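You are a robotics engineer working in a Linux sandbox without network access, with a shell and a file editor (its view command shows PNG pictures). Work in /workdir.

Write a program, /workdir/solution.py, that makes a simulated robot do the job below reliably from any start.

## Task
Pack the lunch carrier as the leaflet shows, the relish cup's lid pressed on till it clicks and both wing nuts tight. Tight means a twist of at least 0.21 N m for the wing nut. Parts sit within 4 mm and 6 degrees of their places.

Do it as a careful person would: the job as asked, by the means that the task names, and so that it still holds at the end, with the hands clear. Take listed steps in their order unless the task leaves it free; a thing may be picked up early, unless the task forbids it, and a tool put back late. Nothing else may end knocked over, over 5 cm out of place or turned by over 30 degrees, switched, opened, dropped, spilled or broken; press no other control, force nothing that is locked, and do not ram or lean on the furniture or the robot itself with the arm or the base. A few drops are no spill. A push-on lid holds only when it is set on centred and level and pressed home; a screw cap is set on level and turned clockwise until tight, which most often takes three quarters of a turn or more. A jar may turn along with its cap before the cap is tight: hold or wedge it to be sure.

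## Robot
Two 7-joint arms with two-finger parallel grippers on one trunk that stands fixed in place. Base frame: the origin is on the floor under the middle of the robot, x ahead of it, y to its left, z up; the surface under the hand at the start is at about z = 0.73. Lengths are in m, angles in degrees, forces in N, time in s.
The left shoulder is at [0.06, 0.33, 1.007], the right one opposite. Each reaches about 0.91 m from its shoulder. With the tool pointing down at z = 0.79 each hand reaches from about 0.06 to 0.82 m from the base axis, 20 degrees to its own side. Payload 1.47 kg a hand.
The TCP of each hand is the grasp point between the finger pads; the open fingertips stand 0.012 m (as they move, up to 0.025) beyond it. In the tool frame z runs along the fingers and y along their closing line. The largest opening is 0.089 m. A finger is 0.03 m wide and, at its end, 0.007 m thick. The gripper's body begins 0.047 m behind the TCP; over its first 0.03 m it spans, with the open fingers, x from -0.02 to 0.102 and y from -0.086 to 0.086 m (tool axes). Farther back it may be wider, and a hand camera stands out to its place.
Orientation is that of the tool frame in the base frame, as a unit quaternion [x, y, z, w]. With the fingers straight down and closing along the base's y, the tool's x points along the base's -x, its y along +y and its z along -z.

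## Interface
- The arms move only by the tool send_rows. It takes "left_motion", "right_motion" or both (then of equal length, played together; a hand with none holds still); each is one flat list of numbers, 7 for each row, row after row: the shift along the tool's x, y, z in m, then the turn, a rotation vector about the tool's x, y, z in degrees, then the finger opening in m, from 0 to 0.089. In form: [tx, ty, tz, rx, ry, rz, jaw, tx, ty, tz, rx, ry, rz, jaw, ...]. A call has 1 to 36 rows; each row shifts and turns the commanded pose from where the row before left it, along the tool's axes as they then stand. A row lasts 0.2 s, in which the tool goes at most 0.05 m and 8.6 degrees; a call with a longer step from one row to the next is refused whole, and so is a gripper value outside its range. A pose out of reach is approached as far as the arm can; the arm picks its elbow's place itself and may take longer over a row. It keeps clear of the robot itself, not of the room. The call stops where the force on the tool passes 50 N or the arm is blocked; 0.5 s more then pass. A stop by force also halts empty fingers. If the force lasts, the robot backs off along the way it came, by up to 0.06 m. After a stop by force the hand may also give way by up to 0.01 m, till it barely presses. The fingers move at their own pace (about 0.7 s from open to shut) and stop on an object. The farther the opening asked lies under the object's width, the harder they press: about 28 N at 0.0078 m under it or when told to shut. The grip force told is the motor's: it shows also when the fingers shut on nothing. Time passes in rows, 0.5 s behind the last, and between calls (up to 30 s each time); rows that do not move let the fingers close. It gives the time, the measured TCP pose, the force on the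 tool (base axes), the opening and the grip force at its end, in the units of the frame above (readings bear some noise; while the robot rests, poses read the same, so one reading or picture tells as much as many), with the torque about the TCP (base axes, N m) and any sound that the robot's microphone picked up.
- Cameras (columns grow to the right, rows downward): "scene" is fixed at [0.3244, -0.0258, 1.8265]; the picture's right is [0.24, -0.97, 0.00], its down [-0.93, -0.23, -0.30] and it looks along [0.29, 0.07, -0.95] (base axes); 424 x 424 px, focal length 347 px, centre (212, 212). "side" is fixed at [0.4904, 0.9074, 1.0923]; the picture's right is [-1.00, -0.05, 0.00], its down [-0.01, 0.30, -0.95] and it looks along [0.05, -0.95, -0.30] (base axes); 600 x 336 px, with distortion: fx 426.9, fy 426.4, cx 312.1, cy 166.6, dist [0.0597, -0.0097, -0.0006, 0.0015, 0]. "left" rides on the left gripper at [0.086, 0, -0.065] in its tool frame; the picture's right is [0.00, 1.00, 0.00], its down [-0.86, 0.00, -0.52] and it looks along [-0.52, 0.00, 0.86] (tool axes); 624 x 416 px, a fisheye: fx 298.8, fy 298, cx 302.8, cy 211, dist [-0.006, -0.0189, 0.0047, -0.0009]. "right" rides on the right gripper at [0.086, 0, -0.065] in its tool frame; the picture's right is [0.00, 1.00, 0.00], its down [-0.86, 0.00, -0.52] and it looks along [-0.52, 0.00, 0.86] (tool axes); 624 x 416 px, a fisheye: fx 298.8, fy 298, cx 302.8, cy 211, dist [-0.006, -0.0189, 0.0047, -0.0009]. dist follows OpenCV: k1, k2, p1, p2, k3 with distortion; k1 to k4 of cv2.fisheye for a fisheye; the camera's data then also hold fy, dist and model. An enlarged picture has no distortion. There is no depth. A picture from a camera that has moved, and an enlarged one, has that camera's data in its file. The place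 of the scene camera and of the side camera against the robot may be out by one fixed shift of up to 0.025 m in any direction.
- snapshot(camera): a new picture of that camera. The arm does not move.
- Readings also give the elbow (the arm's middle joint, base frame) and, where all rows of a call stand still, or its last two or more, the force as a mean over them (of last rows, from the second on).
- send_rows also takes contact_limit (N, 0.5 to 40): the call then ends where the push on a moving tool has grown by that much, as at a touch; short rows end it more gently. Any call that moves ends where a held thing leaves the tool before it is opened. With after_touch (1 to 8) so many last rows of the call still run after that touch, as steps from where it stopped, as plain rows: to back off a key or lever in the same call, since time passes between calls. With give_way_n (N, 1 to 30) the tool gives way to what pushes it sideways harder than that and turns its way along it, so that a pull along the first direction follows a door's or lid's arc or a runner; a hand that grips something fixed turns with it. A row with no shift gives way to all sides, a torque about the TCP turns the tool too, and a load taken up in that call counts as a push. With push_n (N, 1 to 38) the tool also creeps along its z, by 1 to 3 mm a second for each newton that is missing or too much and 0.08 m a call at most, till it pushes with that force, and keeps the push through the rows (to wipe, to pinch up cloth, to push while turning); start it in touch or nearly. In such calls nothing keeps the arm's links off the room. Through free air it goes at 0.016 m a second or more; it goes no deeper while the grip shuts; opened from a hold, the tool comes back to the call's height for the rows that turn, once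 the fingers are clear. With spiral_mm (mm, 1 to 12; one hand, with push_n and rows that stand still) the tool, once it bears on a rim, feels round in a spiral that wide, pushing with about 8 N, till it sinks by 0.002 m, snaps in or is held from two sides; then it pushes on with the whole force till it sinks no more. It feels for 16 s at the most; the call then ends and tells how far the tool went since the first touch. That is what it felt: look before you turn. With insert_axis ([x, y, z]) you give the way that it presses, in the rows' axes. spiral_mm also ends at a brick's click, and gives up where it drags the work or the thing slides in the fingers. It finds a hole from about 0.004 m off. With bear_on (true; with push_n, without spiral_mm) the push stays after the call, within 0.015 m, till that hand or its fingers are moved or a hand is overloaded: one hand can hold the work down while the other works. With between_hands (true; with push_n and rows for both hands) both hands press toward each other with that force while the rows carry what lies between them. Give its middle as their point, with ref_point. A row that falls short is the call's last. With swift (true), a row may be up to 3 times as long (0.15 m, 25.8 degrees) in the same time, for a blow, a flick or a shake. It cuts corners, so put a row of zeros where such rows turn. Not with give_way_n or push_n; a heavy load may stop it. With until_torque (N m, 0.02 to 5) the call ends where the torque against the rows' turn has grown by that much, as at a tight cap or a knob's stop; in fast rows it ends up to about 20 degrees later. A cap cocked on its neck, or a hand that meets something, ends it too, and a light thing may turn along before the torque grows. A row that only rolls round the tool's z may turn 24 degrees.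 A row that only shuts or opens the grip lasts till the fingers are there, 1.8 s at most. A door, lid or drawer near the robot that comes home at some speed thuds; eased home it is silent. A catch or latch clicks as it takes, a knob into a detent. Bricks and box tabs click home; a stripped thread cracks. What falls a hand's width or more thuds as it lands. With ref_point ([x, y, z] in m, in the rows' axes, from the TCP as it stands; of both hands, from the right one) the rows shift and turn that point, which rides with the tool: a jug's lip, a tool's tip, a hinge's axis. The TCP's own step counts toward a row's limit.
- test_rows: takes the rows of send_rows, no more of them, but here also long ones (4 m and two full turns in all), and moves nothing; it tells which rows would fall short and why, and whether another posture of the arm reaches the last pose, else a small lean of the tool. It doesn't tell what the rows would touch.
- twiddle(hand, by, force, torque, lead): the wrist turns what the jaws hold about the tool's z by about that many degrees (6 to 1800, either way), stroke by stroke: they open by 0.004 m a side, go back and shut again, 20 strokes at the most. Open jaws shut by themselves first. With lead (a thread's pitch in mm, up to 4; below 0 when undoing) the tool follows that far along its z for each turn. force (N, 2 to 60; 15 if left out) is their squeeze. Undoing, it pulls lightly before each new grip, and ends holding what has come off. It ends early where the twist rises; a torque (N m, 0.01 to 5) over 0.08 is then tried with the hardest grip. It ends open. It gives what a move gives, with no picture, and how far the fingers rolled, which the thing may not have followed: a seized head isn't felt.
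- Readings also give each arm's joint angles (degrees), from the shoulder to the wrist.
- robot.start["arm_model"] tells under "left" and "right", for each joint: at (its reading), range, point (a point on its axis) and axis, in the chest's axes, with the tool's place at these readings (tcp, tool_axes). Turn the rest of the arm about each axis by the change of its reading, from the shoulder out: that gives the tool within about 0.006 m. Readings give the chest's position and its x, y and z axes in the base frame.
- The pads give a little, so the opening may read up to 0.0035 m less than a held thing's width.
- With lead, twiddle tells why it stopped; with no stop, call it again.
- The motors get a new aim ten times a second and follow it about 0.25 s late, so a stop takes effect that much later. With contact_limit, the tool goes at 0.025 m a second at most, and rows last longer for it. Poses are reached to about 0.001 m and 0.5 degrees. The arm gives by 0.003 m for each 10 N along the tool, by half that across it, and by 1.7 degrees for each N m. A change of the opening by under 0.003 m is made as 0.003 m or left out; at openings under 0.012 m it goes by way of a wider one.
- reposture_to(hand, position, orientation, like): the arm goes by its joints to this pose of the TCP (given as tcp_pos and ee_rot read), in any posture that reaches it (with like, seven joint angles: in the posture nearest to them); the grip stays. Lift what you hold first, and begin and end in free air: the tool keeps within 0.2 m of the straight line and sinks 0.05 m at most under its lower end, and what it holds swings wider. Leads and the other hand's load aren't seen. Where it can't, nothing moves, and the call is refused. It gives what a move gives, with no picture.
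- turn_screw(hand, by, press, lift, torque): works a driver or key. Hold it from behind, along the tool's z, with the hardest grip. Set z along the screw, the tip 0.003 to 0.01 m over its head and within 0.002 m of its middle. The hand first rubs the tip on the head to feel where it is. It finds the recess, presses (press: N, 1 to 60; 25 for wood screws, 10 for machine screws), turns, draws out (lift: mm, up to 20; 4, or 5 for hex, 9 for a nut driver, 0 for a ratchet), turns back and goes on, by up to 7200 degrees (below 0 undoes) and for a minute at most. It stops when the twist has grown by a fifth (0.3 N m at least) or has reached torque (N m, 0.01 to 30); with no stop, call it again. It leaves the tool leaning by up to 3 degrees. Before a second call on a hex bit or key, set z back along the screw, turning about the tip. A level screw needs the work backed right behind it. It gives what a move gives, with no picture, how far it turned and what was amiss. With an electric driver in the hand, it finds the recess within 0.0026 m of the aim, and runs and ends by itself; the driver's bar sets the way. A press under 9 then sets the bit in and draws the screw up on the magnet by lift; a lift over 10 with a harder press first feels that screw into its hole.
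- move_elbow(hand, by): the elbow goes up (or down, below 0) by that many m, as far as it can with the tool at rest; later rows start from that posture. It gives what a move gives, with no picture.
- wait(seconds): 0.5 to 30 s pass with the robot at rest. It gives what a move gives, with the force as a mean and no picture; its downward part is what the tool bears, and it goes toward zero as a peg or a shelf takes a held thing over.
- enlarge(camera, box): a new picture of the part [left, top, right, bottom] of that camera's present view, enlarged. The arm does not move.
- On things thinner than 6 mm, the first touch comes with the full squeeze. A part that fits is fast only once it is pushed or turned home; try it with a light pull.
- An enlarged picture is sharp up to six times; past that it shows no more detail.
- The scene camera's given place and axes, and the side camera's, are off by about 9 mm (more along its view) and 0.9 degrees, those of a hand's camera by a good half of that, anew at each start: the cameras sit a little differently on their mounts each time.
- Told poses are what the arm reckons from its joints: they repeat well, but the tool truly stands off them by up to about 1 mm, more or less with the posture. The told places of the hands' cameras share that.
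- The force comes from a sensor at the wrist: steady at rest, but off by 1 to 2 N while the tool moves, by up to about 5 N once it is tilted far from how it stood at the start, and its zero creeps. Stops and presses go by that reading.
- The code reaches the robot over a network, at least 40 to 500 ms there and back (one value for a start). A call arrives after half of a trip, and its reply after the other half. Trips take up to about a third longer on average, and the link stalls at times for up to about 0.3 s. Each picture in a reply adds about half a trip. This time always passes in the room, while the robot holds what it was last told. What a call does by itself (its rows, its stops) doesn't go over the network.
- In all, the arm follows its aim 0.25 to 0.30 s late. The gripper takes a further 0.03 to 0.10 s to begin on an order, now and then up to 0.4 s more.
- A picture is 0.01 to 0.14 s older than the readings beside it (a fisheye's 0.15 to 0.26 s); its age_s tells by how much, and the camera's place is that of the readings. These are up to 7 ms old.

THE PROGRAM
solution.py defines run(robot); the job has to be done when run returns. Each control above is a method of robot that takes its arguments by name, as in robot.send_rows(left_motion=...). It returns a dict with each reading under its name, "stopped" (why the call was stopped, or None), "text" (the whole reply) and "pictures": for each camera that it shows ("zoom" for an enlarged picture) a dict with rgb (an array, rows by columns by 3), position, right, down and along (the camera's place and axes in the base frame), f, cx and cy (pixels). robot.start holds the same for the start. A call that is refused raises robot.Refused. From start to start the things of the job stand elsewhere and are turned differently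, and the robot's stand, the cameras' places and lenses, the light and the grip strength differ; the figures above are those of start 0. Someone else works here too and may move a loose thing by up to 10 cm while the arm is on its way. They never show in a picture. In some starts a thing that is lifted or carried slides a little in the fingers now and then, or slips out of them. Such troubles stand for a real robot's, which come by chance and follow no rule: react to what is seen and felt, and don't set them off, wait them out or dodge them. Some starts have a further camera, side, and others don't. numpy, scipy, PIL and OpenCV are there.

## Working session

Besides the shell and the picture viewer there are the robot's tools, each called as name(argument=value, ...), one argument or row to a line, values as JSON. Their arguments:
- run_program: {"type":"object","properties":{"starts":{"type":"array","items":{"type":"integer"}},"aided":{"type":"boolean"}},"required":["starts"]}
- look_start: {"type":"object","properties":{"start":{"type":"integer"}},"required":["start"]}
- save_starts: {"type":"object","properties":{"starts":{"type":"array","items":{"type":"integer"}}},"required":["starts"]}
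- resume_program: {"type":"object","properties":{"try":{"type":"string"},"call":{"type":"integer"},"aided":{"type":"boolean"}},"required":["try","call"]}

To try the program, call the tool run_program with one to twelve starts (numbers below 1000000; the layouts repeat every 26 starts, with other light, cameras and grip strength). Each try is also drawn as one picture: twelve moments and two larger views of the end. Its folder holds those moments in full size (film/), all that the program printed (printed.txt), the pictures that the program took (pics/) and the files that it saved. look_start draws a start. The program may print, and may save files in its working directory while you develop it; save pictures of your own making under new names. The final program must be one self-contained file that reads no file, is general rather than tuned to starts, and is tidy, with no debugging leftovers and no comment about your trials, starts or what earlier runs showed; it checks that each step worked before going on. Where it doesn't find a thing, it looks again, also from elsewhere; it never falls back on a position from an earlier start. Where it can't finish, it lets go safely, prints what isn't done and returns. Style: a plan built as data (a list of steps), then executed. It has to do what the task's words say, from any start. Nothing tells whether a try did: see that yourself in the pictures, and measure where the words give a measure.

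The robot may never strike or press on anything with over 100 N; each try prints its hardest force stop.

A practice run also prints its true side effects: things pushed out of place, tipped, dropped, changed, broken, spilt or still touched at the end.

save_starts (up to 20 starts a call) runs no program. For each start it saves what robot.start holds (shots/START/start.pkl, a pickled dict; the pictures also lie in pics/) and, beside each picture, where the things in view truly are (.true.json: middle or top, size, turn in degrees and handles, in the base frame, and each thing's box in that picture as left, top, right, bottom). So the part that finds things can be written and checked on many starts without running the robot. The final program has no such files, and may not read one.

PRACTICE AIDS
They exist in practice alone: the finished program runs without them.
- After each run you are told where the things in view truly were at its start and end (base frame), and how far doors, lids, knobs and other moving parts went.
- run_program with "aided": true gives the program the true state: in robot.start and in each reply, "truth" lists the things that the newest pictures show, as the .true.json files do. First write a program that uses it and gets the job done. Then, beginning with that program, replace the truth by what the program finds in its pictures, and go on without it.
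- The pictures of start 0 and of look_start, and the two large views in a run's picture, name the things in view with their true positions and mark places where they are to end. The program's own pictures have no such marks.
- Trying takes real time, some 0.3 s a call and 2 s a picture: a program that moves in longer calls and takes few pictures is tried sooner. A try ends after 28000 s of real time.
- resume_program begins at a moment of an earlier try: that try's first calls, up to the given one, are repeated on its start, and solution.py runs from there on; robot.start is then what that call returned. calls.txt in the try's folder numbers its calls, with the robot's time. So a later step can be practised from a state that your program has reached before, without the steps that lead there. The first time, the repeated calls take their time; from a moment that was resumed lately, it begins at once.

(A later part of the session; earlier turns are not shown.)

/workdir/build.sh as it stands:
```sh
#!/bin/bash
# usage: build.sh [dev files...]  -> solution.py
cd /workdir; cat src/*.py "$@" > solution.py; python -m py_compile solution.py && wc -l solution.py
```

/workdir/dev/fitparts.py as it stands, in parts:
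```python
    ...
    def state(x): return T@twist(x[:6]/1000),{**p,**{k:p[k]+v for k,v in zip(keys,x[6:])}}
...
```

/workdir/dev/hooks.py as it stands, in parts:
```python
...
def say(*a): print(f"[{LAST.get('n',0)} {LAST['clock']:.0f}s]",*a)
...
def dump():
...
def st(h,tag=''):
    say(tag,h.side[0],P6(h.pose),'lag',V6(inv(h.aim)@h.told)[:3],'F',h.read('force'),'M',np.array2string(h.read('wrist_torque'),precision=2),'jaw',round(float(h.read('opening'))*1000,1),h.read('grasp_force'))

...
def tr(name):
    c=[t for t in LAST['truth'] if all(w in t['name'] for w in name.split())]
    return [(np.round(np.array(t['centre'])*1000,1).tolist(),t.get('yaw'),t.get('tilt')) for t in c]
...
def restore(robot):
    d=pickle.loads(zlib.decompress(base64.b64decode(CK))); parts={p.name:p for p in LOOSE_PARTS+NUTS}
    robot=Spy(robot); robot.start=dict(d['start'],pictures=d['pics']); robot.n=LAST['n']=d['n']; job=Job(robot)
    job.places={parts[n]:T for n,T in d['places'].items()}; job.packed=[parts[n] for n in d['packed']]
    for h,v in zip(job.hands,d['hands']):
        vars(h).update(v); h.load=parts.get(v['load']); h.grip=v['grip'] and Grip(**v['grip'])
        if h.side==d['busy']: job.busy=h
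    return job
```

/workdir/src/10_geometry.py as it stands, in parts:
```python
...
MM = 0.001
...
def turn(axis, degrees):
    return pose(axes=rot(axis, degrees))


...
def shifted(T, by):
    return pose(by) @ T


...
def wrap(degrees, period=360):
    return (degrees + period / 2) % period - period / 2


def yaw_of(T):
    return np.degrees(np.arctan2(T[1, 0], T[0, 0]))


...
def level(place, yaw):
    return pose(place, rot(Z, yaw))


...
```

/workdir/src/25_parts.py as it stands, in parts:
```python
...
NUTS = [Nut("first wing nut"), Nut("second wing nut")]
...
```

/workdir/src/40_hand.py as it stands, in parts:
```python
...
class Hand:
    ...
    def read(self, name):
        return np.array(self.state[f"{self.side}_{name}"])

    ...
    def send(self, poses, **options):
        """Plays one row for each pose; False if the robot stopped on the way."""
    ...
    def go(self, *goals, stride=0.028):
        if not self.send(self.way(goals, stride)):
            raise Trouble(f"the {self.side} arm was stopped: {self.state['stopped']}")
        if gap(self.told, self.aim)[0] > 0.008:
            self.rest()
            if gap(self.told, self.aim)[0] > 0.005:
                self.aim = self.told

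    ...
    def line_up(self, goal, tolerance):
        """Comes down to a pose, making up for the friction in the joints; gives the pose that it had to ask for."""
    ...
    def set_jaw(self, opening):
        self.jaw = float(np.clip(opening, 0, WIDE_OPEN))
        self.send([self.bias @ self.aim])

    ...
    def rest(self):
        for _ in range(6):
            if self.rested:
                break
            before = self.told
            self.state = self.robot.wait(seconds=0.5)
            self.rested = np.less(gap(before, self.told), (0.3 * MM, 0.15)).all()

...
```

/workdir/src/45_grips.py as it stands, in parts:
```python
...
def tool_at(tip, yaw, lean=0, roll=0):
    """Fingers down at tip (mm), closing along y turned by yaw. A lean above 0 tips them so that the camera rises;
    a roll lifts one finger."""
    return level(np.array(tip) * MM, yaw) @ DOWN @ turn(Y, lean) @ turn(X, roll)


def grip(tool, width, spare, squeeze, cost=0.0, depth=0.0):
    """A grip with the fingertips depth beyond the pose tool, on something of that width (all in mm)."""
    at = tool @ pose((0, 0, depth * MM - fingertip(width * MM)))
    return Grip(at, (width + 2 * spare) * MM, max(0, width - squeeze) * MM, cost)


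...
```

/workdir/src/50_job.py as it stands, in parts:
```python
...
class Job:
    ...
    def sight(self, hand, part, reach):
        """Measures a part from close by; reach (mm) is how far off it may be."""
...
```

```bash
cd /workdir && wc -l runs/020_start6/calls.txt runs/019_start6/calls.txt runs/018_start6/calls.txt; sed -n '612,650p' runs/020_start6/calls.txt | cut -c1-160; tail -12 runs/018_start6/printed.txt | cut -c1-200; cat runs/019_start6/printed.txt | cut -c1-200 | head -40
```

```text
  723 runs/020_start6/calls.txt
  716 runs/019_start6/calls.txt
  630 runs/018_start6/calls.txt
 2069 total
612 889.3 s send_rows
613 890.4 s wait
614 891.5 s send_rows
615 892.4 s send_rows
616 893.6 s wait
617 894.7 s wait
618 895.1 s enlarge
619 898.0 s send_rows
620 899.0 s send_rows
621 900.3 s send_rows
622 901.5 s wait
623 902.9 s send_rows
624 904.0 s wait
625 905.1 s send_rows
626 906.0 s send_rows
627 907.2 s wait
628 908.4 s wait
629 909.5 s wait
630 909.7 s enlarge
631 911.0 s wait
632 912.1 s wait
633 912.3 s enlarge
634 914.5 s send_rows
635 915.6 s wait
636 916.8 s wait
637 917.9 s send_rows
638 919.5 s send_rows
639 920.8 s wait
640 921.9 s wait
641 923.2 s send_rows
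642 924.4 s wait
643 925.6 s wait
644 927.0 s send_rows
645 928.1 s wait
646 929.3 s wait
647 930.5 s wait
648 931.8 s send_rows
649 932.9 s wait
650 934.1 s wait
[603 876s] turned True r [601.6 -60.8 954.3] y-20.5 t179.9 lag [0.3 0.  0. ] F [ 0.7  0.7 -0.1] M [-0.06  0.08  0.  ] jaw 3.9 23.5
[607 880s] sight first wing nut [601.9 -61.  919.8] y-20.4 t0.2 q0.83
[607 880s] [([648.0, -224.0, 745.0], -40.0, 90), ([601.0, -61.0, 929.0], 159.0, 0)]
[611 886s] shut r [602.1 -61.  954.5] y159.4 t179.9 lag [-0.8 -0.  -0.7] F [ 0.3 -0.3  2.2] M [-0.12  0.02  0.01] jaw 3.9 23.6
[613 890s] turned True r [601.7 -60.9 954. ] y-20.2 t179.9 lag [ 0.4  0.  -0.2] F [ 0.4  0.9 -0.2] M [-0.08  0.02  0.  ] jaw 3.9 23.9
[618 895s] sight first wing nut [601.5 -60.9 919.4] y159.7 t0.2 q0.86
[618 895s] [([648.0, -224.0, 745.0], -40.0, 90), ([601.0, -61.0, 929.0], -20.0, 0)]
[622 902s] shut r [601.3 -61.1 954.4] y159.6 t179.7 lag [-0.  -0.4 -0.9] F [0.3 0.5 2.3] M [-0.09  0.02  0.  ] jaw 3.9 24.2
[623 903s] stop: stopped in row 3 (right hand): the torque grew by the amount asked; the commanded pose is now the measured one
[624 904s] turned False r [601.3 -61.  954.3] y133.5 t179.8 lag [0. 0. 0.] F [ 0.4  0.8 -0.1] M [-0.05  0.03 -0.01] jaw 3.9 23.7
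[630 910s] sight first wing nut [602.  -61.1 919.5] y133.6 t0.5 q0.77
[630 910s] [([648.0, -224.0, 745.0], -40.0, 90), ([601.0, -61.0, 929.0], -47.0, 0)]
[488 912s] sight first wing nut [601.8 -61.2 919.1] y133.3 t0.8 q0.79
[488 912s] roll -106.93591828016369
[491 917s] lined [ 0.2 -0.1  0.2] asked [0. 0. 0.]
[491 917s] open [-0.09, 0.05, 0.01]
[495 921s] 0 0.0 [-0.08, 0.04, -0.01] [ 0.5  0.7 -0.2] 0.0039
[497 924s] 2 1.7 [-0.09, 0.05, 0.07] [ 0.3  0.6 -0.1] 0.0039
[499 926s] 4 3.9 [-0.08, 0.06, 0.07] [ 0.2  0.4 -0.2] 0.0039
[502 929s] 6 5.8 [0.05, 0.16, 0.07] [ 0.2  0.3 -0.1] 0.0039
[504 932s] 8 7.6 [-0.03, 0.1, 0.08] [ 0.6  0.4 -0.1] 0.0039
[506 934s] 10 10.0 [-0.11, 0.04, 0.08] [ 0.2  0.5 -0.1] 0.0039
[509 937s] 12 11.9 [-0.1, 0.04, 0.06] [ 0.2  0.6 -0.2] 0.0039
[512 941s] 14 13.7 [-0.05, 0.04, 0.06] [ 0.1  0.4 -0.2] 0.0039
[514 943s] 16 15.6 [-0.08, 0.05, 0.08] [ 0.3  0.4 -0.2] 0.0039
[516 945s] 18 17.9 [-0.09, 0.02, 0.08] [ 0.   0.4 -0.1] 0.0039
[518 947s] 20 19.8 [-0.09, 0.05, 0.08] [ 0.3  0.4 -0.1] 0.0039
[520 950s] 22 21.6 [-0.05, 0.06, 0.08] [ 0.2  0.4 -0.2] 0.0039
[522 952s] 24 23.7 [-0.04, 0.06, 0.09] [ 0.2  0.3 -0.2] 0.0039
[525 955s] 26 25.7 [-0.05, 0.05, 0.08] [ 0.1  0.3 -0.1] 0.0039
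[527 958s] 28 27.7 [-0.01, 0.08, 0.09] [ 0.3  0.4 -0.3] 0.0039
[529 960s] 30 29.7 [-0.1, 0.04, 0.09] [ 0.   0.5 -0.2] 0.0039
[532 963s] 32 31.6 [-0.06, 0.08, 0.09] [ 0.1  0.2 -0.3] 0.0039
[534 965s] 34 33.8 [-0.08, 0.03, 0.1] [ 0.1  0.4 -0.2] 0.0039
[536 968s] 36 35.8 [-0.05, 0.1, 0.08] [-1.4 -1.1  0.3] 0.0039
[539 971s] 38 37.7 [-0.1, 0.08, 0.09] [ 0.1  0.5 -0.4] 0.0039
[541 973s] 40 39.9 [-0.11, 0.06, 0.1] [ 0.2  0.4 -0.3] 0.0039
[543 976s] 42 41.9 [-0.07, 0.07, 0.09] [ 0.3  0.5 -0.3] 0.0039
[545 978s] 44 43.7 [-0.01, 0.07, 0.1] [-0.3 -0.3 -0.4] 0.0039
[548 981s] 46 45.8 [-0.13, 0.1, 0.1] [-2.1  1.6 -0.5] 0.0039
[551 985s] 48 47.7 [-0.16, 0.03, 0.09] [ 0.   1.1 -0.4] 0.0039
[554 988s] 50 49.7 [-0.06, 0.06, 0.09] [ 0.1  0.6 -0.2] 0.0039
[556 990s] 52 51.6 [-0.11, 0.09, 0.11] [-2.1  1.2 -0.3] 0.0039
[558 993s] 54 53.6 [-0.11, 0.05, 0.1] [ 0.   0.7 -0.4] 0.0039
[561 996s] 56 55.7 [-0.08, 0.04, 0.11] [ 0.   0.3 -0.4] 0.0039
[563 998s] 58 57.6 [-0.1, 0.03, 0.11] [ 0.2  0.5 -0.4] 0.0039
[564 999s] [-0.15, 0.06, 0.11]
[565 1001s] [-0.12, 0.04, 0.1]
[566 1002s] [-0.13, 0.06, 0.09]
[571 1006s] TROUBLE the first wing nut is no longer where it was
```

```bash
cd /workdir && sed -i "s/h.grip=v\['grip'\] and Grip(\*\*v\['grip'\])/h.grip=v['grip'] and Grip(**({'shut':0.02,'cost':0}|{k:x for k,x in v['grip'].items() if k!='width'}))/" dev/hooks.py && cat > dev/x7.py <<'EOF'


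def run(robot):
    job=restore(robot); hand=job.hands[1]; nut=NUTS[0]
    try:
        hand.state=job.robot.wait(seconds=.5); hand.aim=hand.told; hand.jaw=.014
        N=level((.6016,-.061,.9195),133.6); job.places[nut]=N; N=job.sight(hand,nut,3); N=level(N[:3,3],yaw_of(N))
        say(tr('frame'),tr('nut'))
        for s in range(3):
            T=min([N@grip(tool_at((0,0,10.5),y),3.8,5,4).at for y in(0,180)],key=hand.roll)
            hand.go(shifted(T,.02*Z)); A=hand.line_up(T,.5*MM)
            hand.set_jaw(0); y0=yaw_of(hand.pose); st(hand,'shut')
            for target in ([.2,.25,.3,.3],[.3,.35,.4],[.5,.6])[s]:
                A=hand.bias@hand.aim
                ok=hand.send([A]*5+[A@turn(Z,a) for a in range(4,61,4)],push_n=25,until_torque=target); st(hand,f'{target} {ok} {wrap(y0-yaw_of(hand.pose)):.1f}')
                print([l[:300] for l in hand.state['text'].split('\n') if 'push' in l or 'stop' in l])
                hand.aim=hand.told; hand.rest(); st(hand,'rest')
            a=wrap(y0-yaw_of(hand.pose))
            B=hand.pose; hand.set_jaw(.014); hand.go(shifted(B,.02*Z))
            job.places[nut]=N@turn(Z,-a); N=job.sight(hand,nut,6); N=level(N[:3,3],yaw_of(N)); say(tr('frame'),tr('nut'))
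    except Trouble as e: say('TROUBLE',e)
    finally: dump()
EOF
./build.sh dev/hooks.py runs/018_start6/ck_485.txt dev/x7.py
```

```text
1365 solution.py
```

resume_program(
  try="018_start6",
  call=630,
  aided=true,
)

```text
start 6: the program ran to its end; ended at 948 s after 27 calls; force stops 0; side effects: none; picture: runs/021_start6/film.png
truly, at the start (base frame, m): carrier frame middle [0.59, 0.013, 0.83], turned -83.0 degrees; blue lunch pan middle [0.588, -0.349, 0.759], turned 91.0 degrees; yellow lunch pan middle [0.51, 0.429, 0.759], turned 137.0 degrees; green lunch pan middle [0.53, -0.188, 0.759], turned 178.0 degrees; red lunch pan middle [0.56, 0.23, 0.759], turned 0.0 degrees; relish cup middle [0.77, 0.29, 0.75], turned -90.0 degrees; lunch pan lid middle [0.733, 0.385, 0.751], turned -90.0 degrees; carrier handle middle [0.735, -0.21, 0.778], turned -90.0 degrees; relish cup lid middle [0.735, 0.188, 0.744], turned -90.0 degrees; wing nut middle [0.649, -0.225, 0.745], turned -40.0 degrees; wing nut middle [0.76, -0.365, 0.747], turned -90.0 degrees; parts board middle [0.63, 0.305, 0.734], turned -90.0 degrees
truly, at the end (base frame, m): carrier frame middle [0.594, 0.011, 0.83], turned -78.0 degrees; blue lunch pan middle [0.595, 0.01, 0.757], turned -78.0 degrees; yellow lunch pan middle [0.594, 0.01, 0.795], turned -78.0 degrees; green lunch pan middle [0.595, 0.01, 0.833], turned -78.0 degrees; red lunch pan middle [0.595, 0.01, 0.872], turned -78.0 degrees; lunch pan lid middle [0.596, 0.009, 0.901], turned 174.0 degrees; carrier handle middle [0.595, 0.009, 0.925], turned -78.0 degrees; wing nut middle [0.648, -0.224, 0.745], turned -40.0 degrees; wing nut middle [0.61, -0.062, 0.929], turned -80.0 degrees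; parts board middle [0.63, -0.265, 0.734], turned -90.0 degrees; parts board middle [0.63, 0.305, 0.734], turned -90.0 degrees; lunch carrier leaflet middle [0.958, 0.14, 0.863], turned -98.0 degrees
[488 912s] sight first wing nut [602.  -61.2 919. ] y133.1 t0.5 q0.78
[488 912s] [([591.0, 13.0, 830.0], -83.0, 0)] [([648.0, -224.0, 745.0], -40.0, 90), ([601.0, -61.0, 929.0], -47.0, 0)]
[494 920s] lined [0.4 0.1 0.3] asked [0. 0. 0.]
[495 921s] shut r [602.2 -61.3 954.6] y133.0 t179.7 lag [-0.2  0.1 -1. ] F [-0.3 -0.5  1.5] M [-0.11  0.06  0.04] jaw 3.9 24.3
[496 924s] stop: stopped in row 10 (right hand): the torque grew by the amount asked; the commanded pose is now the measured on
[496 924s] 0.2 False 14.7 r [603.2 -61.4 954.5] y118.3 t179.3 lag [0. 0. 0.] F [-0.9 -0.2  1.1] M [-0.1   0.09 -0.03] jaw 3.9 24.3
['stopped in row 10 (right hand): the torque grew by the amount asked; the commanded pose is now the measured one']
[498 927s] rest r [603.2 -61.5 954.5] y118.3 t179.3 lag [-0.1 -0.  -0. ] F [-0.3  1.   0. ] M [-0.1   0.09 -0.01] jaw 3.9 23.8
[499 930s] stop: stopped in row 7 (right hand): the torque grew by the amount asked; the commanded pose is now the measured one
[499 930s] 0.25 False 17.8 r [604.9 -62.  954.6] y115.2 t178.9 lag [0. 0. 0.] F [-1.5  0.8  1.2] M [-0.16  0.1  -0.04] jaw 3.9 24.0
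['stopped in row 7 (right hand): the torque grew by the amount asked; the commanded pose is now the measured one']
[502 933s] rest r [605.8 -62.  954.4] y115.4 t179.0 lag [-0.4  0.8  0.2] F [-2.4 -0.1  0.3] M [-0.21  0.15  0.06] jaw 3.9 24.0
[503 937s] stop: stopped in row 9 (right hand): the torque grew by the amount asked; the commanded pose is now the measured one
[503 937s] 0.3 False 29.6 r [607.  -62.4 954.5] y103.3 t178.4 lag [0. 0. 0.] F [-2.5 -0.4  1.4] M [-0.17  0.16  0.04] jaw 3.9 24.2
['stopped in row 9 (right hand): the torque grew by the amount asked; the commanded pose is now the measured one']
[505 940s] rest r [607.1 -62.5 954.5] y103.3 t178.2 lag [-0.1  0.1  0. ] F [-1.6  0.7 -0.1] M [-0.1   0.15  0.05] jaw 3.9 23.8
[506 942s] stop: stopped in row 8 (right hand): the torque grew by the amount asked; the commanded pose is now the measured one
[506 942s] 0.3 False 33.3 r [609.4 -62.9 954.3] y99.7 t177.9 lag [0. 0. 0.] F [-1.   1.5 -0.2] M [-0.12  0.18 -0.06] jaw 3.9 24.3
['stopped in row 8 (right hand): the torque grew by the amount asked; the commanded pose is now the measured one']
[508 945s] rest r [610.  -62.9 954.3] y99.9 t177.8 lag [-0.1  0.6  0. ] F [-2.3  0.3  0.4] M [-0.14  0.2   0.02] jaw 3.9 24.1
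[512 948s] TROUBLE the first wing nut is no longer where it was
```

```bash
cd /workdir && grep -n "until_torque" -A1 runs/018_start6/log.txt | sed -E 's/tcp=.*for=/for=/; s/joi=.*//' | cut -c1-170 | head -50; echo; sed -E 's/tcp=.*for=/for=/; s/joi=.*//' runs/020_start6/log.txt | sed -n '5,30p;48,70p' | cut -c1-150
```

```text
60:491 725.0 send_rows r rows12 {'until_torque': 0.15} for=[-0.9, -0.1, 3.5] wri=[-0.11, -0.07, 0.02] ope=0.0039 gra=24.7 
61-492 726.2 wait r rows0 {'seconds': 0.5} for=[-0.7, 0.1, 3.6] wri=[-0.12, -0.03, 0.03] ope=0.0039 gra=24.0 
--
70:502 739.6 send_rows r rows12 {'until_torque': 0.15} for=[0.0, 0.1, 0.2] wri=[-0.06, 0.0, 0.01] ope=0.0039 gra=24.6 
71-503 740.8 wait r rows0 {'seconds': 0.5} for=[0.0, 0.2, 0.3] wri=[-0.04, 0.02, -0.02] ope=0.0039 gra=23.8 
--
80:513 754.4 send_rows r rows12 {'until_torque': 0.15} for=[-0.3, 0.0, 0.2] wri=[-0.06, -0.01, 0.03] ope=0.0039 gra=23.3 
81-514 755.5 wait r rows0 {'seconds': 0.5} for=[-0.2, 0.4, 0.1] wri=[-0.06, -0.02, 0.0] ope=0.0039 gra=23.9 
--
90:524 769.7 send_rows r rows12 {'until_torque': 0.15} for=[-2.3, 1.1, 0.0] wri=[-0.05, -0.01, 0.01] ope=0.0039 gra=23.9 
91-525 770.9 wait r rows0 {'seconds': 0.5} for=[-2.3, 1.3, 0.4] wri=[-0.05, 0.04, 0.04] ope=0.0039 gra=24.0 
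--
101:536 785.5 send_rows r rows12 {'until_torque': 0.15} for=[-0.1, 0.7, 0.8] wri=[-0.04, -0.05, 0.03] ope=0.0039 gra=24.2 
102-537 786.7 wait r rows0 {'seconds': 0.5} for=[0.0, 0.5, 0.1] wri=[-0.06, -0.01, -0.02] ope=0.0039 gra=23.9 
--
110:546 799.5 send_rows r rows12 {'until_torque': 0.15} for=[1.6, 0.1, 2.4] wri=[-0.2, -0.25, 0.05] ope=0.0039 gra=24.4 
111-547 800.7 wait r rows0 {'seconds': 0.5} for=[2.1, -0.2, 2.3] wri=[-0.16, -0.2, 0.01] ope=0.0039 gra=24.1 
--
121:558 815.7 send_rows r rows12 {'until_torque': 0.15} for=[1.6, 0.4, 3.2] wri=[-0.1, 0.02, 0.03] ope=0.0039 gra=24.6 
122-559 816.9 wait r rows0 {'seconds': 0.5} for=[1.9, 0.2, 2.6] wri=[-0.09, 0.0, 0.02] ope=0.0039 gra=23.6 
--
131:569 830.5 send_rows r rows12 {'until_torque': 0.15} for=[0.0, 0.3, 2.2] wri=[-0.13, -0.17, -0.02] ope=0.0039 gra=24.4 
132-570 831.7 wait r rows0 {'seconds': 0.5} for=[-0.5, 0.3, 2.5] wri=[-0.14, -0.17, -0.01] ope=0.0039 gra=23.3 
--
141:580 845.3 send_rows r rows12 {'until_torque': 0.15} for=[0.3, 1.3, 0.7] wri=[-0.07, -0.08, 0.0] ope=0.0039 gra=24.2 
142-581 846.5 wait r rows0 {'seconds': 0.5} for=[-0.1, 0.8, 0.1] wri=[-0.09, -0.07, -0.02] ope=0.0039 gra=24.0 
--
150:590 859.0 send_rows r rows12 {'until_torque': 0.15} for=[0.1, 0.9, 2.3] wri=[-0.02, -0.04, 0.04] ope=0.0039 gra=23.8 
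151-591 860.2 wait r rows0 {'seconds': 0.5} for=[-0.1, 0.6, 2.6] wri=[-0.05, -0.04, 0.02] ope=0.0039 gra=23.4 
--
160:601 874.1 send_rows r rows12 {'until_torque': 0.15} for=[0.9, 0.9, 0.7] wri=[-0.09, 0.06, 0.04] ope=0.0039 gra=24.2 
161-602 875.2 wait r rows0 {'seconds': 0.5} for=[0.8, 0.7, 0.1] wri=[-0.06, 0.09, 0.0] ope=0.0039 gra=23.2 
--
170:612 889.3 send_rows r rows12 {'until_torque': 0.15} for=[0.7, 1.0, 0.6] wri=[-0.07, 0.0, 0.04] ope=0.0039 gra=23.9 
171-613 890.4 wait r rows0 {'seconds': 0.5} for=[0.4, 0.9, -0.2] wri=[-0.08, 0.02, 0.0] ope=0.0039 gra=23.9 
--
180:623 902.9 send_rows r rows12 {'until_torque': 0.15} for=[0.8, 1.4, -0.1] wri=[-0.08, 0.0, -0.07] ope=0.0039 gra=24.3 
181-624 904.0 wait r rows0 {'seconds': 0.5} for=[0.4, 0.8, -0.1] wri=[-0.05, 0.03, -0.01] ope=0.0039 gra=23.7 

491 916.8 wait r rows0 {'seconds': 0.5} for=[0.4, 0.5, -0.2] wri=[-0.08, 0.05, 0.01] ope=0.014 gra=0.0 
492 917.9 send_rows r rows1 {} for=[0.0, 0.1, -0.2] wri=[-0.1, 0.07, 0.03] ope=0.0039 gra=24.1 
493 919.5 send_rows r rows3 {} for=[0.0, -0.3, -0.1] wri=[0.07, 0.14, 0.16] ope=0.0039 gra=24.3 
494 920.8 wait r rows0 {'seconds': 0.5} for=[0.2, 0.4, 0.0] wri=[0.05, 0.11, 0.09] ope=0.0039 gra=24.1 
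495 921.9 wait r rows0 {'seconds': 0.5} for=[0.2, 0.4, -0.1] wri=[0.04, 0.12, 0.08] ope=0.0039 gra=24.3 
496 923.2 send_rows r rows3 {} for=[-2.2, 0.8, 0.3] wri=[-0.1, 0.07, 0.23] ope=0.0044 gra=24.2 
497 924.4 wait r rows0 {'seconds': 0.5} for=[-2.1, 1.6, -0.1] wri=[-0.16, 0.03, 0.15] ope=0.0039 gra=23.9 
498 925.6 wait r rows0 {'seconds': 0.5} for=[-2.5, 1.5, 0.1] wri=[-0.15, 0.04, 0.12] ope=0.0039 gra=23.9 
499 927.0 send_rows r rows3 {} for=[-1.9, 2.6, -0.1] wri=[-0.14, 0.04, 0.24] ope=0.0044 gra=23.7 
500 928.1 wait r rows0 {'seconds': 0.5} for=[-1.9, 2.7, -0.1] wri=[-0.15, 0.06, 0.14] ope=0.0039 gra=24.1 
501 929.3 wait r rows0 {'seconds': 0.5} for=[-2.1, 2.7, 0.0] wri=[-0.14, 0.07, 0.12] ope=0.0039 gra=23.9 
502 930.5 wait r rows0 {'seconds': 0.5} for=[-1.8, 2.7, -0.1] wri=[-0.16, 0.07, 0.11] ope=0.0039 gra=24.0 
503 931.8 send_rows r rows3 {} for=[-1.1, 3.5, -0.3] wri=[-0.16, 0.07, 0.2] ope=0.0039 gra=23.7 
504 932.9 wait r rows0 {'seconds': 0.5} for=[-0.9, 3.5, -0.3] wri=[-0.16, 0.05, 0.13] ope=0.0039 gra=24.5 
505 934.1 wait r rows0 {'seconds': 0.5} for=[-0.7, 3.4, -0.3] wri=[-0.14, 0.06, 0.12] ope=0.0039 gra=24.0 
506 935.4 send_rows r rows3 {} for=[-1.2, 2.4, -0.4] wri=[-0.1, 0.07, 0.15] ope=0.0039 gra=23.8 
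507 936.5 wait r rows0 {'seconds': 0.5} for=[-0.6, 2.8, -0.3] wri=[-0.11, 0.09, 0.12] ope=0.0039 gra=23.8 
508 937.8 send_rows r rows3 {} for=[0.6, 3.1, 0.1] wri=[0.15, -0.2, 0.26] ope=0.0044 gra=24.3 
509 939.0 wait r rows0 {'seconds': 0.5} for=[1.4, 3.6, -0.2] wri=[0.08, -0.07, 0.14] ope=0.0039 gra=24.0 
510 940.1 wait r rows0 {'seconds': 0.5} for=[0.9, 3.6, -0.2] wri=[0.05, -0.04, 0.12] ope=0.0039 gra=24.5 
511 941.4 send_rows r rows3 {} for=[1.1, 3.0, -0.2] wri=[0.03, -0.08, 0.22] ope=0.0044 gra=24.0 
512 942.6 wait r rows0 {'seconds': 0.5} for=[1.7, 3.5, -0.2] wri=[-0.09, 0.09, 0.14] ope=0.0039 gra=23.6 
513 943.8 wait r rows0 {'seconds': 0.5} for=[1.5, 3.4, -0.3] wri=[-0.09, 0.09, 0.11] ope=0.0039 gra=24.5 
514 945.1 send_rows r rows3 {} for=[1.7, 3.0, -0.2] wri=[-0.07, 0.09, 0.18] ope=0.0039 gra=24.1 
515 946.2 wait r rows0 {'seconds': 0.5} for=[1.9, 3.3, -0.2] wri=[-0.1, 0.14, 0.14] ope=0.0039 gra=23.6 
516 947.4 wait r rows0 {'seconds': 0.5} for=[0.6, 1.8, -0.2] wri=[-0.09, 0.12, 0.1] ope=0.0039 gra=23.4 
534 969.2 wait r rows0 {'seconds': 0.5} for=[0.4, 0.6, -0.4] wri=[-0.1, 0.05, 0.01] ope=0.014 gra=0.0 
536 972.3 send_rows r rows9 {} for=[0.4, 0.5, -0.3] wri=[-0.08, 0.05, 0.01] ope=0.014 gra=0.0 
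537 973.2 send_rows r rows1 {} for=[0.7, 0.6, -0.4] wri=[-0.08, 0.1, 0.02] ope=0.014 gra=0.0 
538 974.3 send_rows r rows1 {} for=[2.1, 2.1, -0.3] wri=[-0.08, 0.01, 0.14] ope=0.0039 gra=24.9 
539 975.5 send_rows r rows3 {} for=[3.5, 1.6, -0.4] wri=[-0.04, 0.03, 0.35] ope=0.0044 gra=23.7 
540 976.7 wait r rows0 {'seconds': 0.5} for=[3.7, 1.9, -0.4] wri=[-0.05, 0.01, 0.28] ope=0.0044 gra=24.3 
541 977.9 wait r rows0 {'seconds': 0.5} for=[3.6, 2.0, -0.4] wri=[-0.05, 0.01, 0.25] ope=0.0044 gra=23.9 
542 979.1 send_rows r rows3 {} for=[4.5, 2.1, -0.5] wri=[-0.07, -0.1, 0.43] ope=0.0044 gra=23.8 
543 980.3 wait r rows0 {'seconds': 0.5} for=[4.5, 2.1, -0.5] wri=[-0.05, -0.08, 0.32] ope=0.0044 gra=23.9 
544 981.5 wait r rows0 {'seconds': 0.5} for=[4.3, 2.3, -0.5] wri=[-0.05, -0.05, 0.3] ope=0.0044 gra=23.9 
545 982.6 wait r rows0 {'seconds': 0.5} for=[4.1, 2.4, -0.5] wri=[-0.02, -0.04, 0.28] ope=0.0044 gra=23.7 
546 984.1 send_rows r rows3 {} for=[4.0, 2.0, -0.4] wri=[-0.08, -0.08, 0.35] ope=0.0044 gra=23.8 
547 985.3 wait r rows0 {'seconds': 0.5} for=[4.3, 2.2, -0.5] wri=[-0.05, -0.07, 0.29] ope=0.0044 gra=23.7 
548 986.5 send_rows r rows3 {} for=[4.6, 2.1, -0.4] wri=[0.0, -0.13, 0.43] ope=0.0044 gra=24.5 
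549 987.7 wait r rows0 {'seconds': 0.5} for=[4.6, 2.4, -0.3] wri=[0.0, -0.1, 0.33] ope=0.0044 gra=24.0 
550 988.9 wait r rows0 {'seconds': 0.5} for=[4.5, 2.5, -0.4] wri=[0.02, -0.11, 0.3] ope=0.0044 gra=23.8 
551 990.2 send_rows r rows3 {} for=[3.0, 0.0, -0.5] wri=[-0.12, -0.04, 0.43] ope=0.0044 gra=23.7 
552 991.4 wait r rows0 {'seconds': 0.5} for=[3.0, 0.0, -0.5] wri=[-0.11, 0.0, 0.31] ope=0.0044 gra=24.4 
553 992.6 wait r rows0 {'seconds': 0.5} for=[3.2, 0.3, -0.5] wri=[-0.18, -0.02, 0.26] ope=0.0044 gra=24.2 
554 993.8 wait r rows0 {'seconds': 0.5} for=[3.0, 0.1, -0.5] wri=[-0.14, -0.03, 0.22] ope=0.0044 gra=23.8 
555 995.0 send_rows r rows3 {} for=[3.8, 0.4, -0.5] wri=[-0.13, -0.03, 0.36] ope=0.0044 gra=23.2 
556 996.2 wait r rows0 {'seconds': 0.5} for=[4.0, 0.6, -0.5] wri=[-0.14, 0.0, 0.3] ope=0.0044 gra=23.5 
557 997.4 wait r rows0 {'seconds': 0.5} for=[3.2, -0.1, -0.5] wri=[-0.12, 0.0, 0.26] ope=0.0044 gra=24.4 
```

```bash
cd /workdir && cat > dev/x7.py <<'EOF'


def run(robot):
    job=restore(robot); hand=job.hands[1]; nut=NUTS[0]
    try:
        hand.state=job.robot.wait(seconds=.5); hand.aim=hand.told; hand.jaw=.014
        N=level((.6016,-.061,.9195),133.6); job.places[nut]=N; N=job.sight(hand,nut,3); N=level(N[:3,3],yaw_of(N))
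        T=min([N@grip(tool_at((0,0,10.5),y),3.8,5,4).at for y in(0,180)],key=hand.roll)
        hand.go(shifted(T,.02*Z)); A=hand.line_up(T,.5*MM)
        hand.set_jaw(0); y0=yaw_of(hand.pose); st(hand,'shut')
        for i in range(12):
            A=shifted(A,-2*MM*Z); hand.send([A]); st(hand,f'down {2*i+2}')
            if hand.read('force')[2]>22: break
        for a in range(10,201,10):
            hand.send([A@turn(Z,a-5),A@turn(Z,a)]); st(hand,f'{a} {wrap(y0-yaw_of(hand.pose)-a):.1f}')
            if a%40==0: job.robot.snapshot(camera='scene'); say(tr('frame'),tr('nut'))
            if hand.read('wrist_torque')[2]>.9: break
        hand.go(hand.pose); st(hand,'unloaded'); hand.go(shifted(T,0*Z)@turn(Z,a));st(hand,'unloaded')
        B=hand.pose; hand.set_jaw(.014); hand.go(shifted(B,.02*Z))
        job.robot.snapshot(camera='scene'); say(tr('frame'),tr('nut'))
    except Trouble as e: say('TROUBLE',e)
    finally: dump()
EOF
./build.sh dev/hooks.py runs/018_start6/ck_485.txt dev/x7.py
```

```text
1365 solution.py
```

resume_program(
  try="018_start6",
  call=630,
  aided=true,
)

```text
start 6: the program ran to its end; ended at 955 s after 48 calls; force stops 0; side effects: none; picture: runs/022_start6/film.png
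truly, at the start (base frame, m): carrier frame middle [0.59, 0.013, 0.83], turned -83.0 degrees; blue lunch pan middle [0.588, -0.349, 0.759], turned 91.0 degrees; yellow lunch pan middle [0.51, 0.429, 0.759], turned 137.0 degrees; green lunch pan middle [0.53, -0.188, 0.759], turned 178.0 degrees; red lunch pan middle [0.56, 0.23, 0.759], turned 0.0 degrees; relish cup middle [0.77, 0.29, 0.75], turned -90.0 degrees; lunch pan lid middle [0.733, 0.385, 0.751], turned -90.0 degrees; carrier handle middle [0.735, -0.21, 0.778], turned -90.0 degrees; relish cup lid middle [0.735, 0.188, 0.744], turned -90.0 degrees; wing nut middle [0.649, -0.225, 0.745], turned -40.0 degrees; wing nut middle [0.76, -0.365, 0.747], turned -90.0 degrees; parts board middle [0.63, 0.305, 0.734], turned -90.0 degrees
truly, at the end (base frame, m): carrier frame middle [0.661, -0.107, 0.83], turned 142.0 degrees; blue lunch pan middle [0.66, -0.107, 0.757], turned 142.0 degrees; yellow lunch pan middle [0.661, -0.107, 0.795], turned 142.0 degrees; green lunch pan middle [0.66, -0.108, 0.833], turned 142.0 degrees; red lunch pan middle [0.66, -0.107, 0.872], turned 142.0 degrees; lunch pan lid middle [0.658, -0.108, 0.901], turned 34.0 degrees; carrier handle middle [0.66, -0.106, 0.925], turned 142.0 degrees; wing nut middle [0.633, -0.281, 0.745], turned -43.0 degrees; wing nut middle [0.603, -0.061, 0.929], turned 114.0 degrees; parts board middle [0.613, -0.321, 0.734], turned -92.0 degrees; parts board middle [0.63, 0.305, 0.734], turned -90.0 degrees; lunch carrier leaflet middle [0.958, 0.14, 0.863], turned -98.0 degrees
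3  6.  17.9] M [0.1  0.05 0.24] jaw 4.4 24.7
[513 937s] [([624.0, 19.0, 831.0], -107.0, 1)] [([648.0, -224.0, 745.0], -40.0, 90), ([603.0, -52.0, 929.0], -125.0, 1)]
[514 938s] 90 -1.1 r [604.  -53.2 954.1] y44.0 t178.6 lag [  7.   -4.5 -16.6] F [ 1.3  6.7 17.6] M [0.09 0.02 0.18] jaw 4.4 23.9
[515 940s] 100 -1.0 r [605.  -54.6 954.1] y33.8 t178.6 lag [  6.1  -3.9 -16.6] F [ 2.1  6.1 17.5] M [0.02 0.03 0.13] jaw 4.4 23.7
[516 941s] 110 -0.8 r [605.5 -55.2 954.1] y23.7 t178.3 lag [  5.6  -4.2 -16.6] F [ 3.7  5.7 17.4] M [-0.05  0.03  0.16] jaw 4.4 23.4
[517 942s] 120 -0.9 r [605.7 -55.4 954.1] y13.8 t178.4 lag [  4.9  -4.8 -16.6] F [ 3.   4.9 17.8] M [0.  0.  0.2] jaw 4.4 24.3
[518 942s] [([667.0, -12.0, 831.0], -146.0, 0)] [([648.0, -224.0, 745.0], -40.0, 90), ([605.0, -55.0, 929.0], -166.0, 1)]
[519 943s] 130 -0.8 r [606.8 -55.7 954.2] y3.7 t178.3 lag [  5.1  -5.3 -16.7] F [ 4.6  4.9 17.1] M [-0.01 -0.17  0.19] jaw 4.4 24.6
[520 944s] 140 -0.7 r [607.  -57.3 954.1] y-6.4 t178.1 lag [  4.5  -4.5 -16.6] F [ 6.2  4.3 17.1] M [-0.03 -0.17  0.14] jaw 4.4 24.2
[521 945s] 150 -0.7 r [607.9 -58.  954.2] y-16.4 t178.2 lag [  4.7  -4.8 -16.7] F [ 5.9  2.7 17.1] M [-0.1  -0.14  0.21] jaw 4.4 23.8
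[522 946s] 160 -0.9 r [608.2 -58.6 954.2] y-26.2 t178.4 lag [  4.3  -5.2 -16.7] F [ 5.9  2.9 16.9] M [-0.1  -0.11  0.28] jaw 4.4 24.2
[523 946s] [([683.0, -62.0, 831.0], 177.0, 1)] [([645.0, -235.0, 745.0], -41.0, 90), ([608.0, -58.0, 929.0], 155.0, 1)]
[524 948s] 170 -0.8 r [608.2 -59.3 953.9] y-36.4 t178.4 lag [  3.8  -5.3 -16.4] F [ 6.1  1.9 17.3] M [-0.11 -0.07  0.23] jaw 4.4 23.4
[525 949s] 180 -0.6 r [608.3 -60.2 954.1] y-46.6 t178.4 lag [  3.6  -5.3 -16.6] F [ 6.4  0.4 16.9] M [-0.14 -0.09  0.24] jaw 4.4 24.3
[526 950s] 190 -0.8 r [608.8 -60.6 954. ] y-56.3 t178.4 lag [  3.2  -6.1 -16.5] F [ 5.5  0.2 17.5] M [-0.31 -0.18  0.33] jaw 4.4 24.0
[527 951s] 200 -0.8 r [608.7 -61.4 953.9] y-66.3 t178.4 lag [  2.8  -6.1 -16.4] F [ 6.1 -1.4 17.2] M [-0.23 -0.05  0.28] jaw 4.4 24.1
[528 951s] [([668.0, -108.0, 831.0], 142.0, 1)] [([633.0, -281.0, 745.0], -43.0, 90), ([608.0, -62.0, 929.0], 114.0, 1)]
[529 952s] unloaded r [610.1 -62.  954.3] y-66.2 t178.4 lag [ 1.1 -1.1 -0.4] F [ 3.4 -0.3 -0.2] M [-0.08  0.06  0.13] jaw 4.4 24.5
[530 953s] unloaded r [603.4 -61.  954.4] y-66.6 t179.8 lag [ 0.3 -1.4 -0.8] F [ 3.2  1.1 -0.1] M [-0.13 -0.07  0.14] jaw 3.9 23.3
[533 955s] [([661.0, -107.0, 830.0], 142.0, 0)] [([633.0, -281.0, 745.0], -43.0, 90), ([603.0, -61.0, 929.0], 114.0, 0)]
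```

```bash
cd /workdir && head -28 runs/022_start6/printed.txt | cut -c1-190
```

```text
[488 912s] sight first wing nut [602.  -61.2 919. ] y133.0 t0.5 q0.78
[494 920s] lined [0.1 0.1 0.5] asked [0. 0. 0.]
[495 921s] shut r [601.9 -61.  954.5] y132.9 t179.7 lag [ 0.2  0.1 -0.9] F [0.1 0.1 0.8] M [-0.1   0.05  0.01] jaw 3.9 23.7
[496 922s] down 2 r [601.9 -61.1 954.5] y132.9 t179.7 lag [ 0.2  0.  -2.9] F [-1.1 -0.6  4.5] M [-0.11  0.11  0.  ] jaw 3.9 24.2
[497 923s] down 4 r [602.  -61.1 954.5] y133.0 t179.6 lag [ 0.1  0.1 -4.9] F [-2.4 -1.3  7.3] M [-0.13  0.14  0.01] jaw 3.9 23.7
[498 924s] down 6 r [602.  -61.  954.5] y133.0 t179.6 lag [ 0.2  0.2 -6.9] F [-3.5 -2.3 10. ] M [-0.11  0.21  0.  ] jaw 3.9 23.5
[499 925s] down 8 r [602.1 -61.  954.5] y133.0 t179.6 lag [ 0.1  0.2 -8.9] F [-4.8 -2.9 12.8] M [-0.13  0.24  0.04] jaw 3.9 23.9
[500 926s] down 10 r [602.3 -61.1 954.5] y133.0 t179.6 lag [ -0.1   0.3 -10.9] F [-5.8 -3.6 15.2] M [-0.12  0.28  0.05] jaw 3.9 23.8
[501 926s] down 12 r [602.8 -61.  954.7] y133.1 t179.5 lag [ -0.4   0.8 -13.1] F [-7.  -4.4 18.1] M [-0.05  0.34  0.05] jaw 3.9 24.1
[502 927s] down 14 r [603.  -61.  954.6] y133.1 t179.6 lag [ -0.5   0.9 -15. ] F [-6.9 -5.3 20.7] M [-0.1   0.36  0.08] jaw 3.9 24.2
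[503 928s] down 16 r [603.2 -61.  954.6] y133.1 t179.5 lag [ -0.7   1.  -17. ] F [-8.  -6.1 23.2] M [-0.15  0.37  0.08] jaw 3.9 23.5
[504 929s] 10 -0.8 r [603.2 -61.  954.6] y123.7 t179.3 lag [ -0.5   1.1 -17. ] F [-6.8 -5.1 22.7] M [-0.2   0.24  0.17] jaw 3.9 23.7
[505 930s] 20 -0.6 r [603.1 -61.  954.5] y113.5 t179.2 lag [ -0.2   1.1 -16.9] F [-6.4 -4.6 22.8] M [-0.25  0.24  0.27] jaw 4.4 24.3
[506 931s] 30 -0.6 r [603.1 -61.  954.5] y103.5 t179.1 lag [ -0.    1.1 -16.9] F [-6.2 -4.8 22.9] M [-0.26  0.23  0.28] jaw 4.4 24.2
[507 932s] 40 -1.0 r [603.1 -60.9 954.5] y93.9 t179.2 lag [  0.3   1.1 -16.9] F [-6.  -4.6 22.4] M [-0.21  0.22  0.39] jaw 4.4 23.8
[508 932s] [([592.0, 13.0, 830.0], -82.0, 0)] [([648.0, -224.0, 745.0], -40.0, 90), ([602.0, -60.0, 929.0], -85.0, 0)]
[509 934s] 50 -1.1 r [603.  -60.7 954.4] y84.0 t179.1 lag [  0.7   0.9 -16.8] F [-6.5 -4.5 22.9] M [-0.23  0.24  0.44] jaw 4.8 24.4
[510 935s] 60 -1.5 r [602.1 -57.5 954.4] y74.3 t179.0 lag [  3.6  -1.  -16.8] F [-7.3 -0.7 22.3] M [-0.12  0.25  0.34] jaw 4.8 24.8
[511 936s] 70 -1.3 r [601.7 -54.  954.3] y64.2 t179.0 lag [  6.3  -3.5 -16.7] F [-4.7  3.4 19.9] M [-0.03  0.22  0.3 ] jaw 4.4 24.7
[512 937s] 80 -1.1 r [603.4 -53.  954.3] y54.0 t178.7 lag [  7.4  -3.8 -16.8] F [-1.3  6.  17.9] M [0.1  0.05 0.24] jaw 4.4 24.7
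[513 937s] [([624.0, 19.0, 831.0], -107.0, 1)] [([648.0, -224.0, 745.0], -40.0, 90), ([603.0, -52.0, 929.0], -125.0, 1)]
[514 938s] 90 -1.1 r [604.  -53.2 954.1] y44.0 t178.6 lag [  7.   -4.5 -16.6] F [ 1.3  6.7 17.6] M [0.09 0.02 0.18] jaw 4.4 23.9
[515 940s] 100 -1.0 r [605.  -54.6 954.1] y33.8 t178.6 lag [  6.1  -3.9 -16.6] F [ 2.1  6.1 17.5] M [0.02 0.03 0.13] jaw 4.4 23.7
[516 941s] 110 -0.8 r [605.5 -55.2 954.1] y23.7 t178.3 lag [  5.6  -4.2 -16.6] F [ 3.7  5.7 17.4] M [-0.05  0.03  0.16] jaw 4.4 23.4
[517 942s] 120 -0.9 r [605.7 -55.4 954.1] y13.8 t178.4 lag [  4.9  -4.8 -16.6] F [ 3.   4.9 17.8] M [0.  0.  0.2] jaw 4.4 24.3
[518 942s] [([667.0, -12.0, 831.0], -146.0, 0)] [([648.0, -224.0, 745.0], -40.0, 90), ([605.0, -55.0, 929.0], -166.0, 1)]
[519 943s] 130 -0.8 r [606.8 -55.7 954.2] y3.7 t178.3 lag [  5.1  -5.3 -16.7] F [ 4.6  4.9 17.1] M [-0.01 -0.17  0.19] jaw 4.4 24.6
[520 944s] 140 -0.7 r [607.  -57.3 954.1] y-6.4 t178.1 lag [  4.5  -4.5 -16.6] F [ 6.2  4.3 17.1] M [-0.03 -0.17  0.14] jaw 4.4 24.2
```

```bash
cd /workdir && cat > dev/x7.py <<'EOF'


def run(robot):
    job=restore(robot); hand=job.hands[1]; nut=NUTS[0]
    try:
        hand.state=job.robot.wait(seconds=.5); hand.aim=hand.told; hand.jaw=.014
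        N=level((.6016,-.061,.9195),133.6); job.places[nut]=N; N=job.sight(hand,nut,3); N=level(N[:3,3],yaw_of(N))
        T=min([N@grip(tool_at((0,0,10.5),y),3.8,5,4).at for y in(0,180)],key=hand.roll)
        hand.go(shifted(T,.02*Z)); A=hand.line_up(T,.5*MM); F0=hand.read('force'); P0=hand.pose
        hand.set_jaw(0); y0=yaw_of(hand.pose); st(hand,'shut'); by=np.zeros(3)
        for i in range(12):
            F=hand.read('force')-F0
            if F[2]>24 and np.linalg.norm(F[:2])<1: break
            by+=np.r_[F[:2]*.5,-np.clip((25-F[2])*.6,-3,3)]*MM; hand.send([shifted(A,by)]); st(hand,f'down {by*1000}')
        for a in range(8,121,8):
            F=hand.read('force')-F0; by+=np.r_[F[:2]*.3,0]*MM; B=shifted(A,by)
            hand.send([B@turn(Z,a-4),B@turn(Z,a)]); st(hand,f'{a} {wrap(y0-yaw_of(hand.pose)-a):.1f}')
            if a%24==0: job.robot.snapshot(camera='scene'); say(tr('frame'),tr('nut')[1:])
            if hand.read('wrist_torque')[2]>.9: break
        hand.send([shifted(A,by*s)@turn(Z,a) for s in(.7,.4,0)]);st(hand,'unloaded')
        B=hand.pose; hand.set_jaw(.014); hand.go(shifted(B,.02*Z))
        job.robot.snapshot(camera='scene'); say(tr('frame'),tr('nut'))
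    except Trouble as e: say('TROUBLE',e)
    finally: dump()
EOF
./build.sh dev/hooks.py runs/018_start6/ck_485.txt dev/x7.py
```

```text
1367 solution.py
```

resume_program(
  try="018_start6",
  call=630,
  aided=true,
)

```text
start 6: the program ran to its end; ended at 950 s after 42 calls; force stops 0; side effects: none; picture: runs/023_start6/film.png
truly, at the start (base frame, m): carrier frame middle [0.59, 0.013, 0.83], turned -83.0 degrees; blue lunch pan middle [0.588, -0.349, 0.759], turned 91.0 degrees; yellow lunch pan middle [0.51, 0.429, 0.759], turned 137.0 degrees; green lunch pan middle [0.53, -0.188, 0.759], turned 178.0 degrees; red lunch pan middle [0.56, 0.23, 0.759], turned 0.0 degrees; relish cup middle [0.77, 0.29, 0.75], turned -90.0 degrees; lunch pan lid middle [0.733, 0.385, 0.751], turned -90.0 degrees; carrier handle middle [0.735, -0.21, 0.778], turned -90.0 degrees; relish cup lid middle [0.735, 0.188, 0.744], turned -90.0 degrees; wing nut middle [0.649, -0.225, 0.745], turned -40.0 degrees; wing nut middle [0.76, -0.365, 0.747], turned -90.0 degrees; parts board middle [0.63, 0.305, 0.734], turned -90.0 degrees
truly, at the end (base frame, m): carrier frame middle [0.658, -0.012, 0.83], turned -146.0 degrees; blue lunch pan middle [0.658, -0.013, 0.757], turned -146.0 degrees; yellow lunch pan middle [0.658, -0.012, 0.795], turned -145.0 degrees; green lunch pan middle [0.658, -0.013, 0.833], turned -146.0 degrees; red lunch pan middle [0.658, -0.013, 0.872], turned -145.0 degrees; lunch pan lid middle [0.658, -0.015, 0.901], turned 107.0 degrees; carrier handle middle [0.657, -0.013, 0.925], turned -145.0 degrees; wing nut middle [0.648, -0.224, 0.745], turned -40.0 degrees; wing nut middle [0.597, -0.054, 0.929],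 turned -165.0 degrees; parts board middle [0.63, -0.265, 0.734], turned -90.0 degrees; parts board middle [0.63, 0.305, 0.734], turned -90.0 degrees; lunch carrier leaflet middle [0.958, 0.14, 0.863], turned -98.0 degrees
 -1.0 r [601.4 -61.9 954.2] y117.9 t178.4 lag [  0.9   5.6 -20.3] F [ 2.5  1.7 22.9] M [-0.17  0.03  0.19] jaw 4.4 23.5
[506 931s] 24 -0.7 r [601.3 -61.6 954.2] y109.6 t178.5 lag [  1.9   4.7 -20.3] F [-1.   0.7 23.8] M [-0.27  0.06  0.25] jaw 4.4 24.3
[507 931s] [([592.0, 13.0, 830.0], -83.0, 0)] [([601.0, -61.0, 929.0], -70.0, 0)]
[508 933s] 32 -0.8 r [601.1 -61.6 954.2] y101.7 t178.6 lag [  2.5   4.6 -20.3] F [ 0.  -0.1 23.6] M [-0.24  0.04  0.29] jaw 4.4 23.6
[509 934s] 40 -1.0 r [600.4 -61.2 954.3] y93.9 t178.5 lag [  3.7   3.6 -20.4] F [-0.5  0.4 23.7] M [-0.14  0.11  0.28] jaw 4.4 24.5
[510 935s] 48 -1.2 r [599.9 -60.9 954.2] y86.1 t178.4 lag [  4.5   2.8 -20.3] F [-1.9  0.7 24.4] M [-0.15  0.14  0.34] jaw 4.4 24.2
[511 935s] [([597.0, 14.0, 830.0], -88.0, 0)] [([599.0, -60.0, 929.0], -93.0, 0)]
[512 936s] 56 -1.1 r [598.8 -60.1 954.1] y78.0 t178.5 lag [  5.5   1.5 -20.2] F [-2.   0.8 24.4] M [-0.15  0.18  0.35] jaw 4.4 24.1
[513 937s] 64 -0.9 r [597.7 -59.3 954.2] y69.8 t178.7 lag [  6.2   0.1 -20.3] F [-2.9  2.  24. ] M [-0.02  0.18  0.31] jaw 4.8 24.3
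[514 938s] 72 -1.1 r [596.5 -57.5 953.9] y62.0 t178.6 lag [  7.3  -1.7 -20. ] F [-3.7  2.9 25.1] M [-0.05  0.18  0.36] jaw 4.4 23.9
[515 938s] [([616.0, 15.0, 830.0], -106.0, 0)] [([596.0, -57.0, 929.0], -117.0, 1)]
[516 940s] 80 -1.1 r [595.5 -56.5 953.9] y54.0 t178.5 lag [  7.3  -2.7 -20. ] F [-2.   4.1 24. ] M [0.   0.14 0.32] jaw 4.4 24.0
[517 941s] 88 -1.0 r [594.8 -55.6 953.9] y45.9 t178.6 lag [  6.8  -3.6 -20. ] F [-0.4  5.3 23.3] M [-0.01  0.11  0.26] jaw 4.4 24.2
[518 942s] 96 -1.1 r [594.9 -54.1 954.1] y37.9 t178.5 lag [  6.5  -4.4 -20.2] F [-0.1  4.8 23.5] M [-0.01  0.05  0.26] jaw 4.4 24.1
[519 942s] [([640.0, 6.0, 830.0], -127.0, 0)] [([595.0, -53.0, 929.0], -141.0, 1)]
[520 943s] 104 -1.0 r [595.5 -52.9 953.9] y29.9 t178.5 lag [  6.4  -4.9 -20. ] F [-0.2  4.4 23.3] M [0.   0.01 0.29] jaw 4.4 24.2
[521 944s] 112 -1.0 r [595.7 -52.4 953.9] y21.9 t178.3 lag [  5.8  -5.  -20. ] F [ 1.   5.5 22.9] M [-0.04  0.08  0.28] jaw 4.4 23.6
[522 946s] 120 -1.0 r [595.9 -51.1 954. ] y13.9 t178.2 lag [  5.   -5.6 -20.1] F [ 1.5  4.  23.1] M [-0.03 -0.05  0.28] jaw 4.4 24.5
[523 946s] [([659.0, -11.0, 830.0], -148.0, 0)] [([596.0, -51.0, 929.0], -165.0, 1)]
[524 947s] unloaded r [599.5 -56.3 955.3] y14.2 t179.2 lag [-1.3 -5.4 -1.7] F [-3.   4.5  1.8] M [0.01 0.08 0.32] jaw 4.4 24.6
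[527 950s] [([658.0, -12.0, 830.0], -146.0, 0)] [([648.0, -224.0, 745.0], -40.0, 90), ([597.0, -54.0, 929.0], -165.0, 0)]
```

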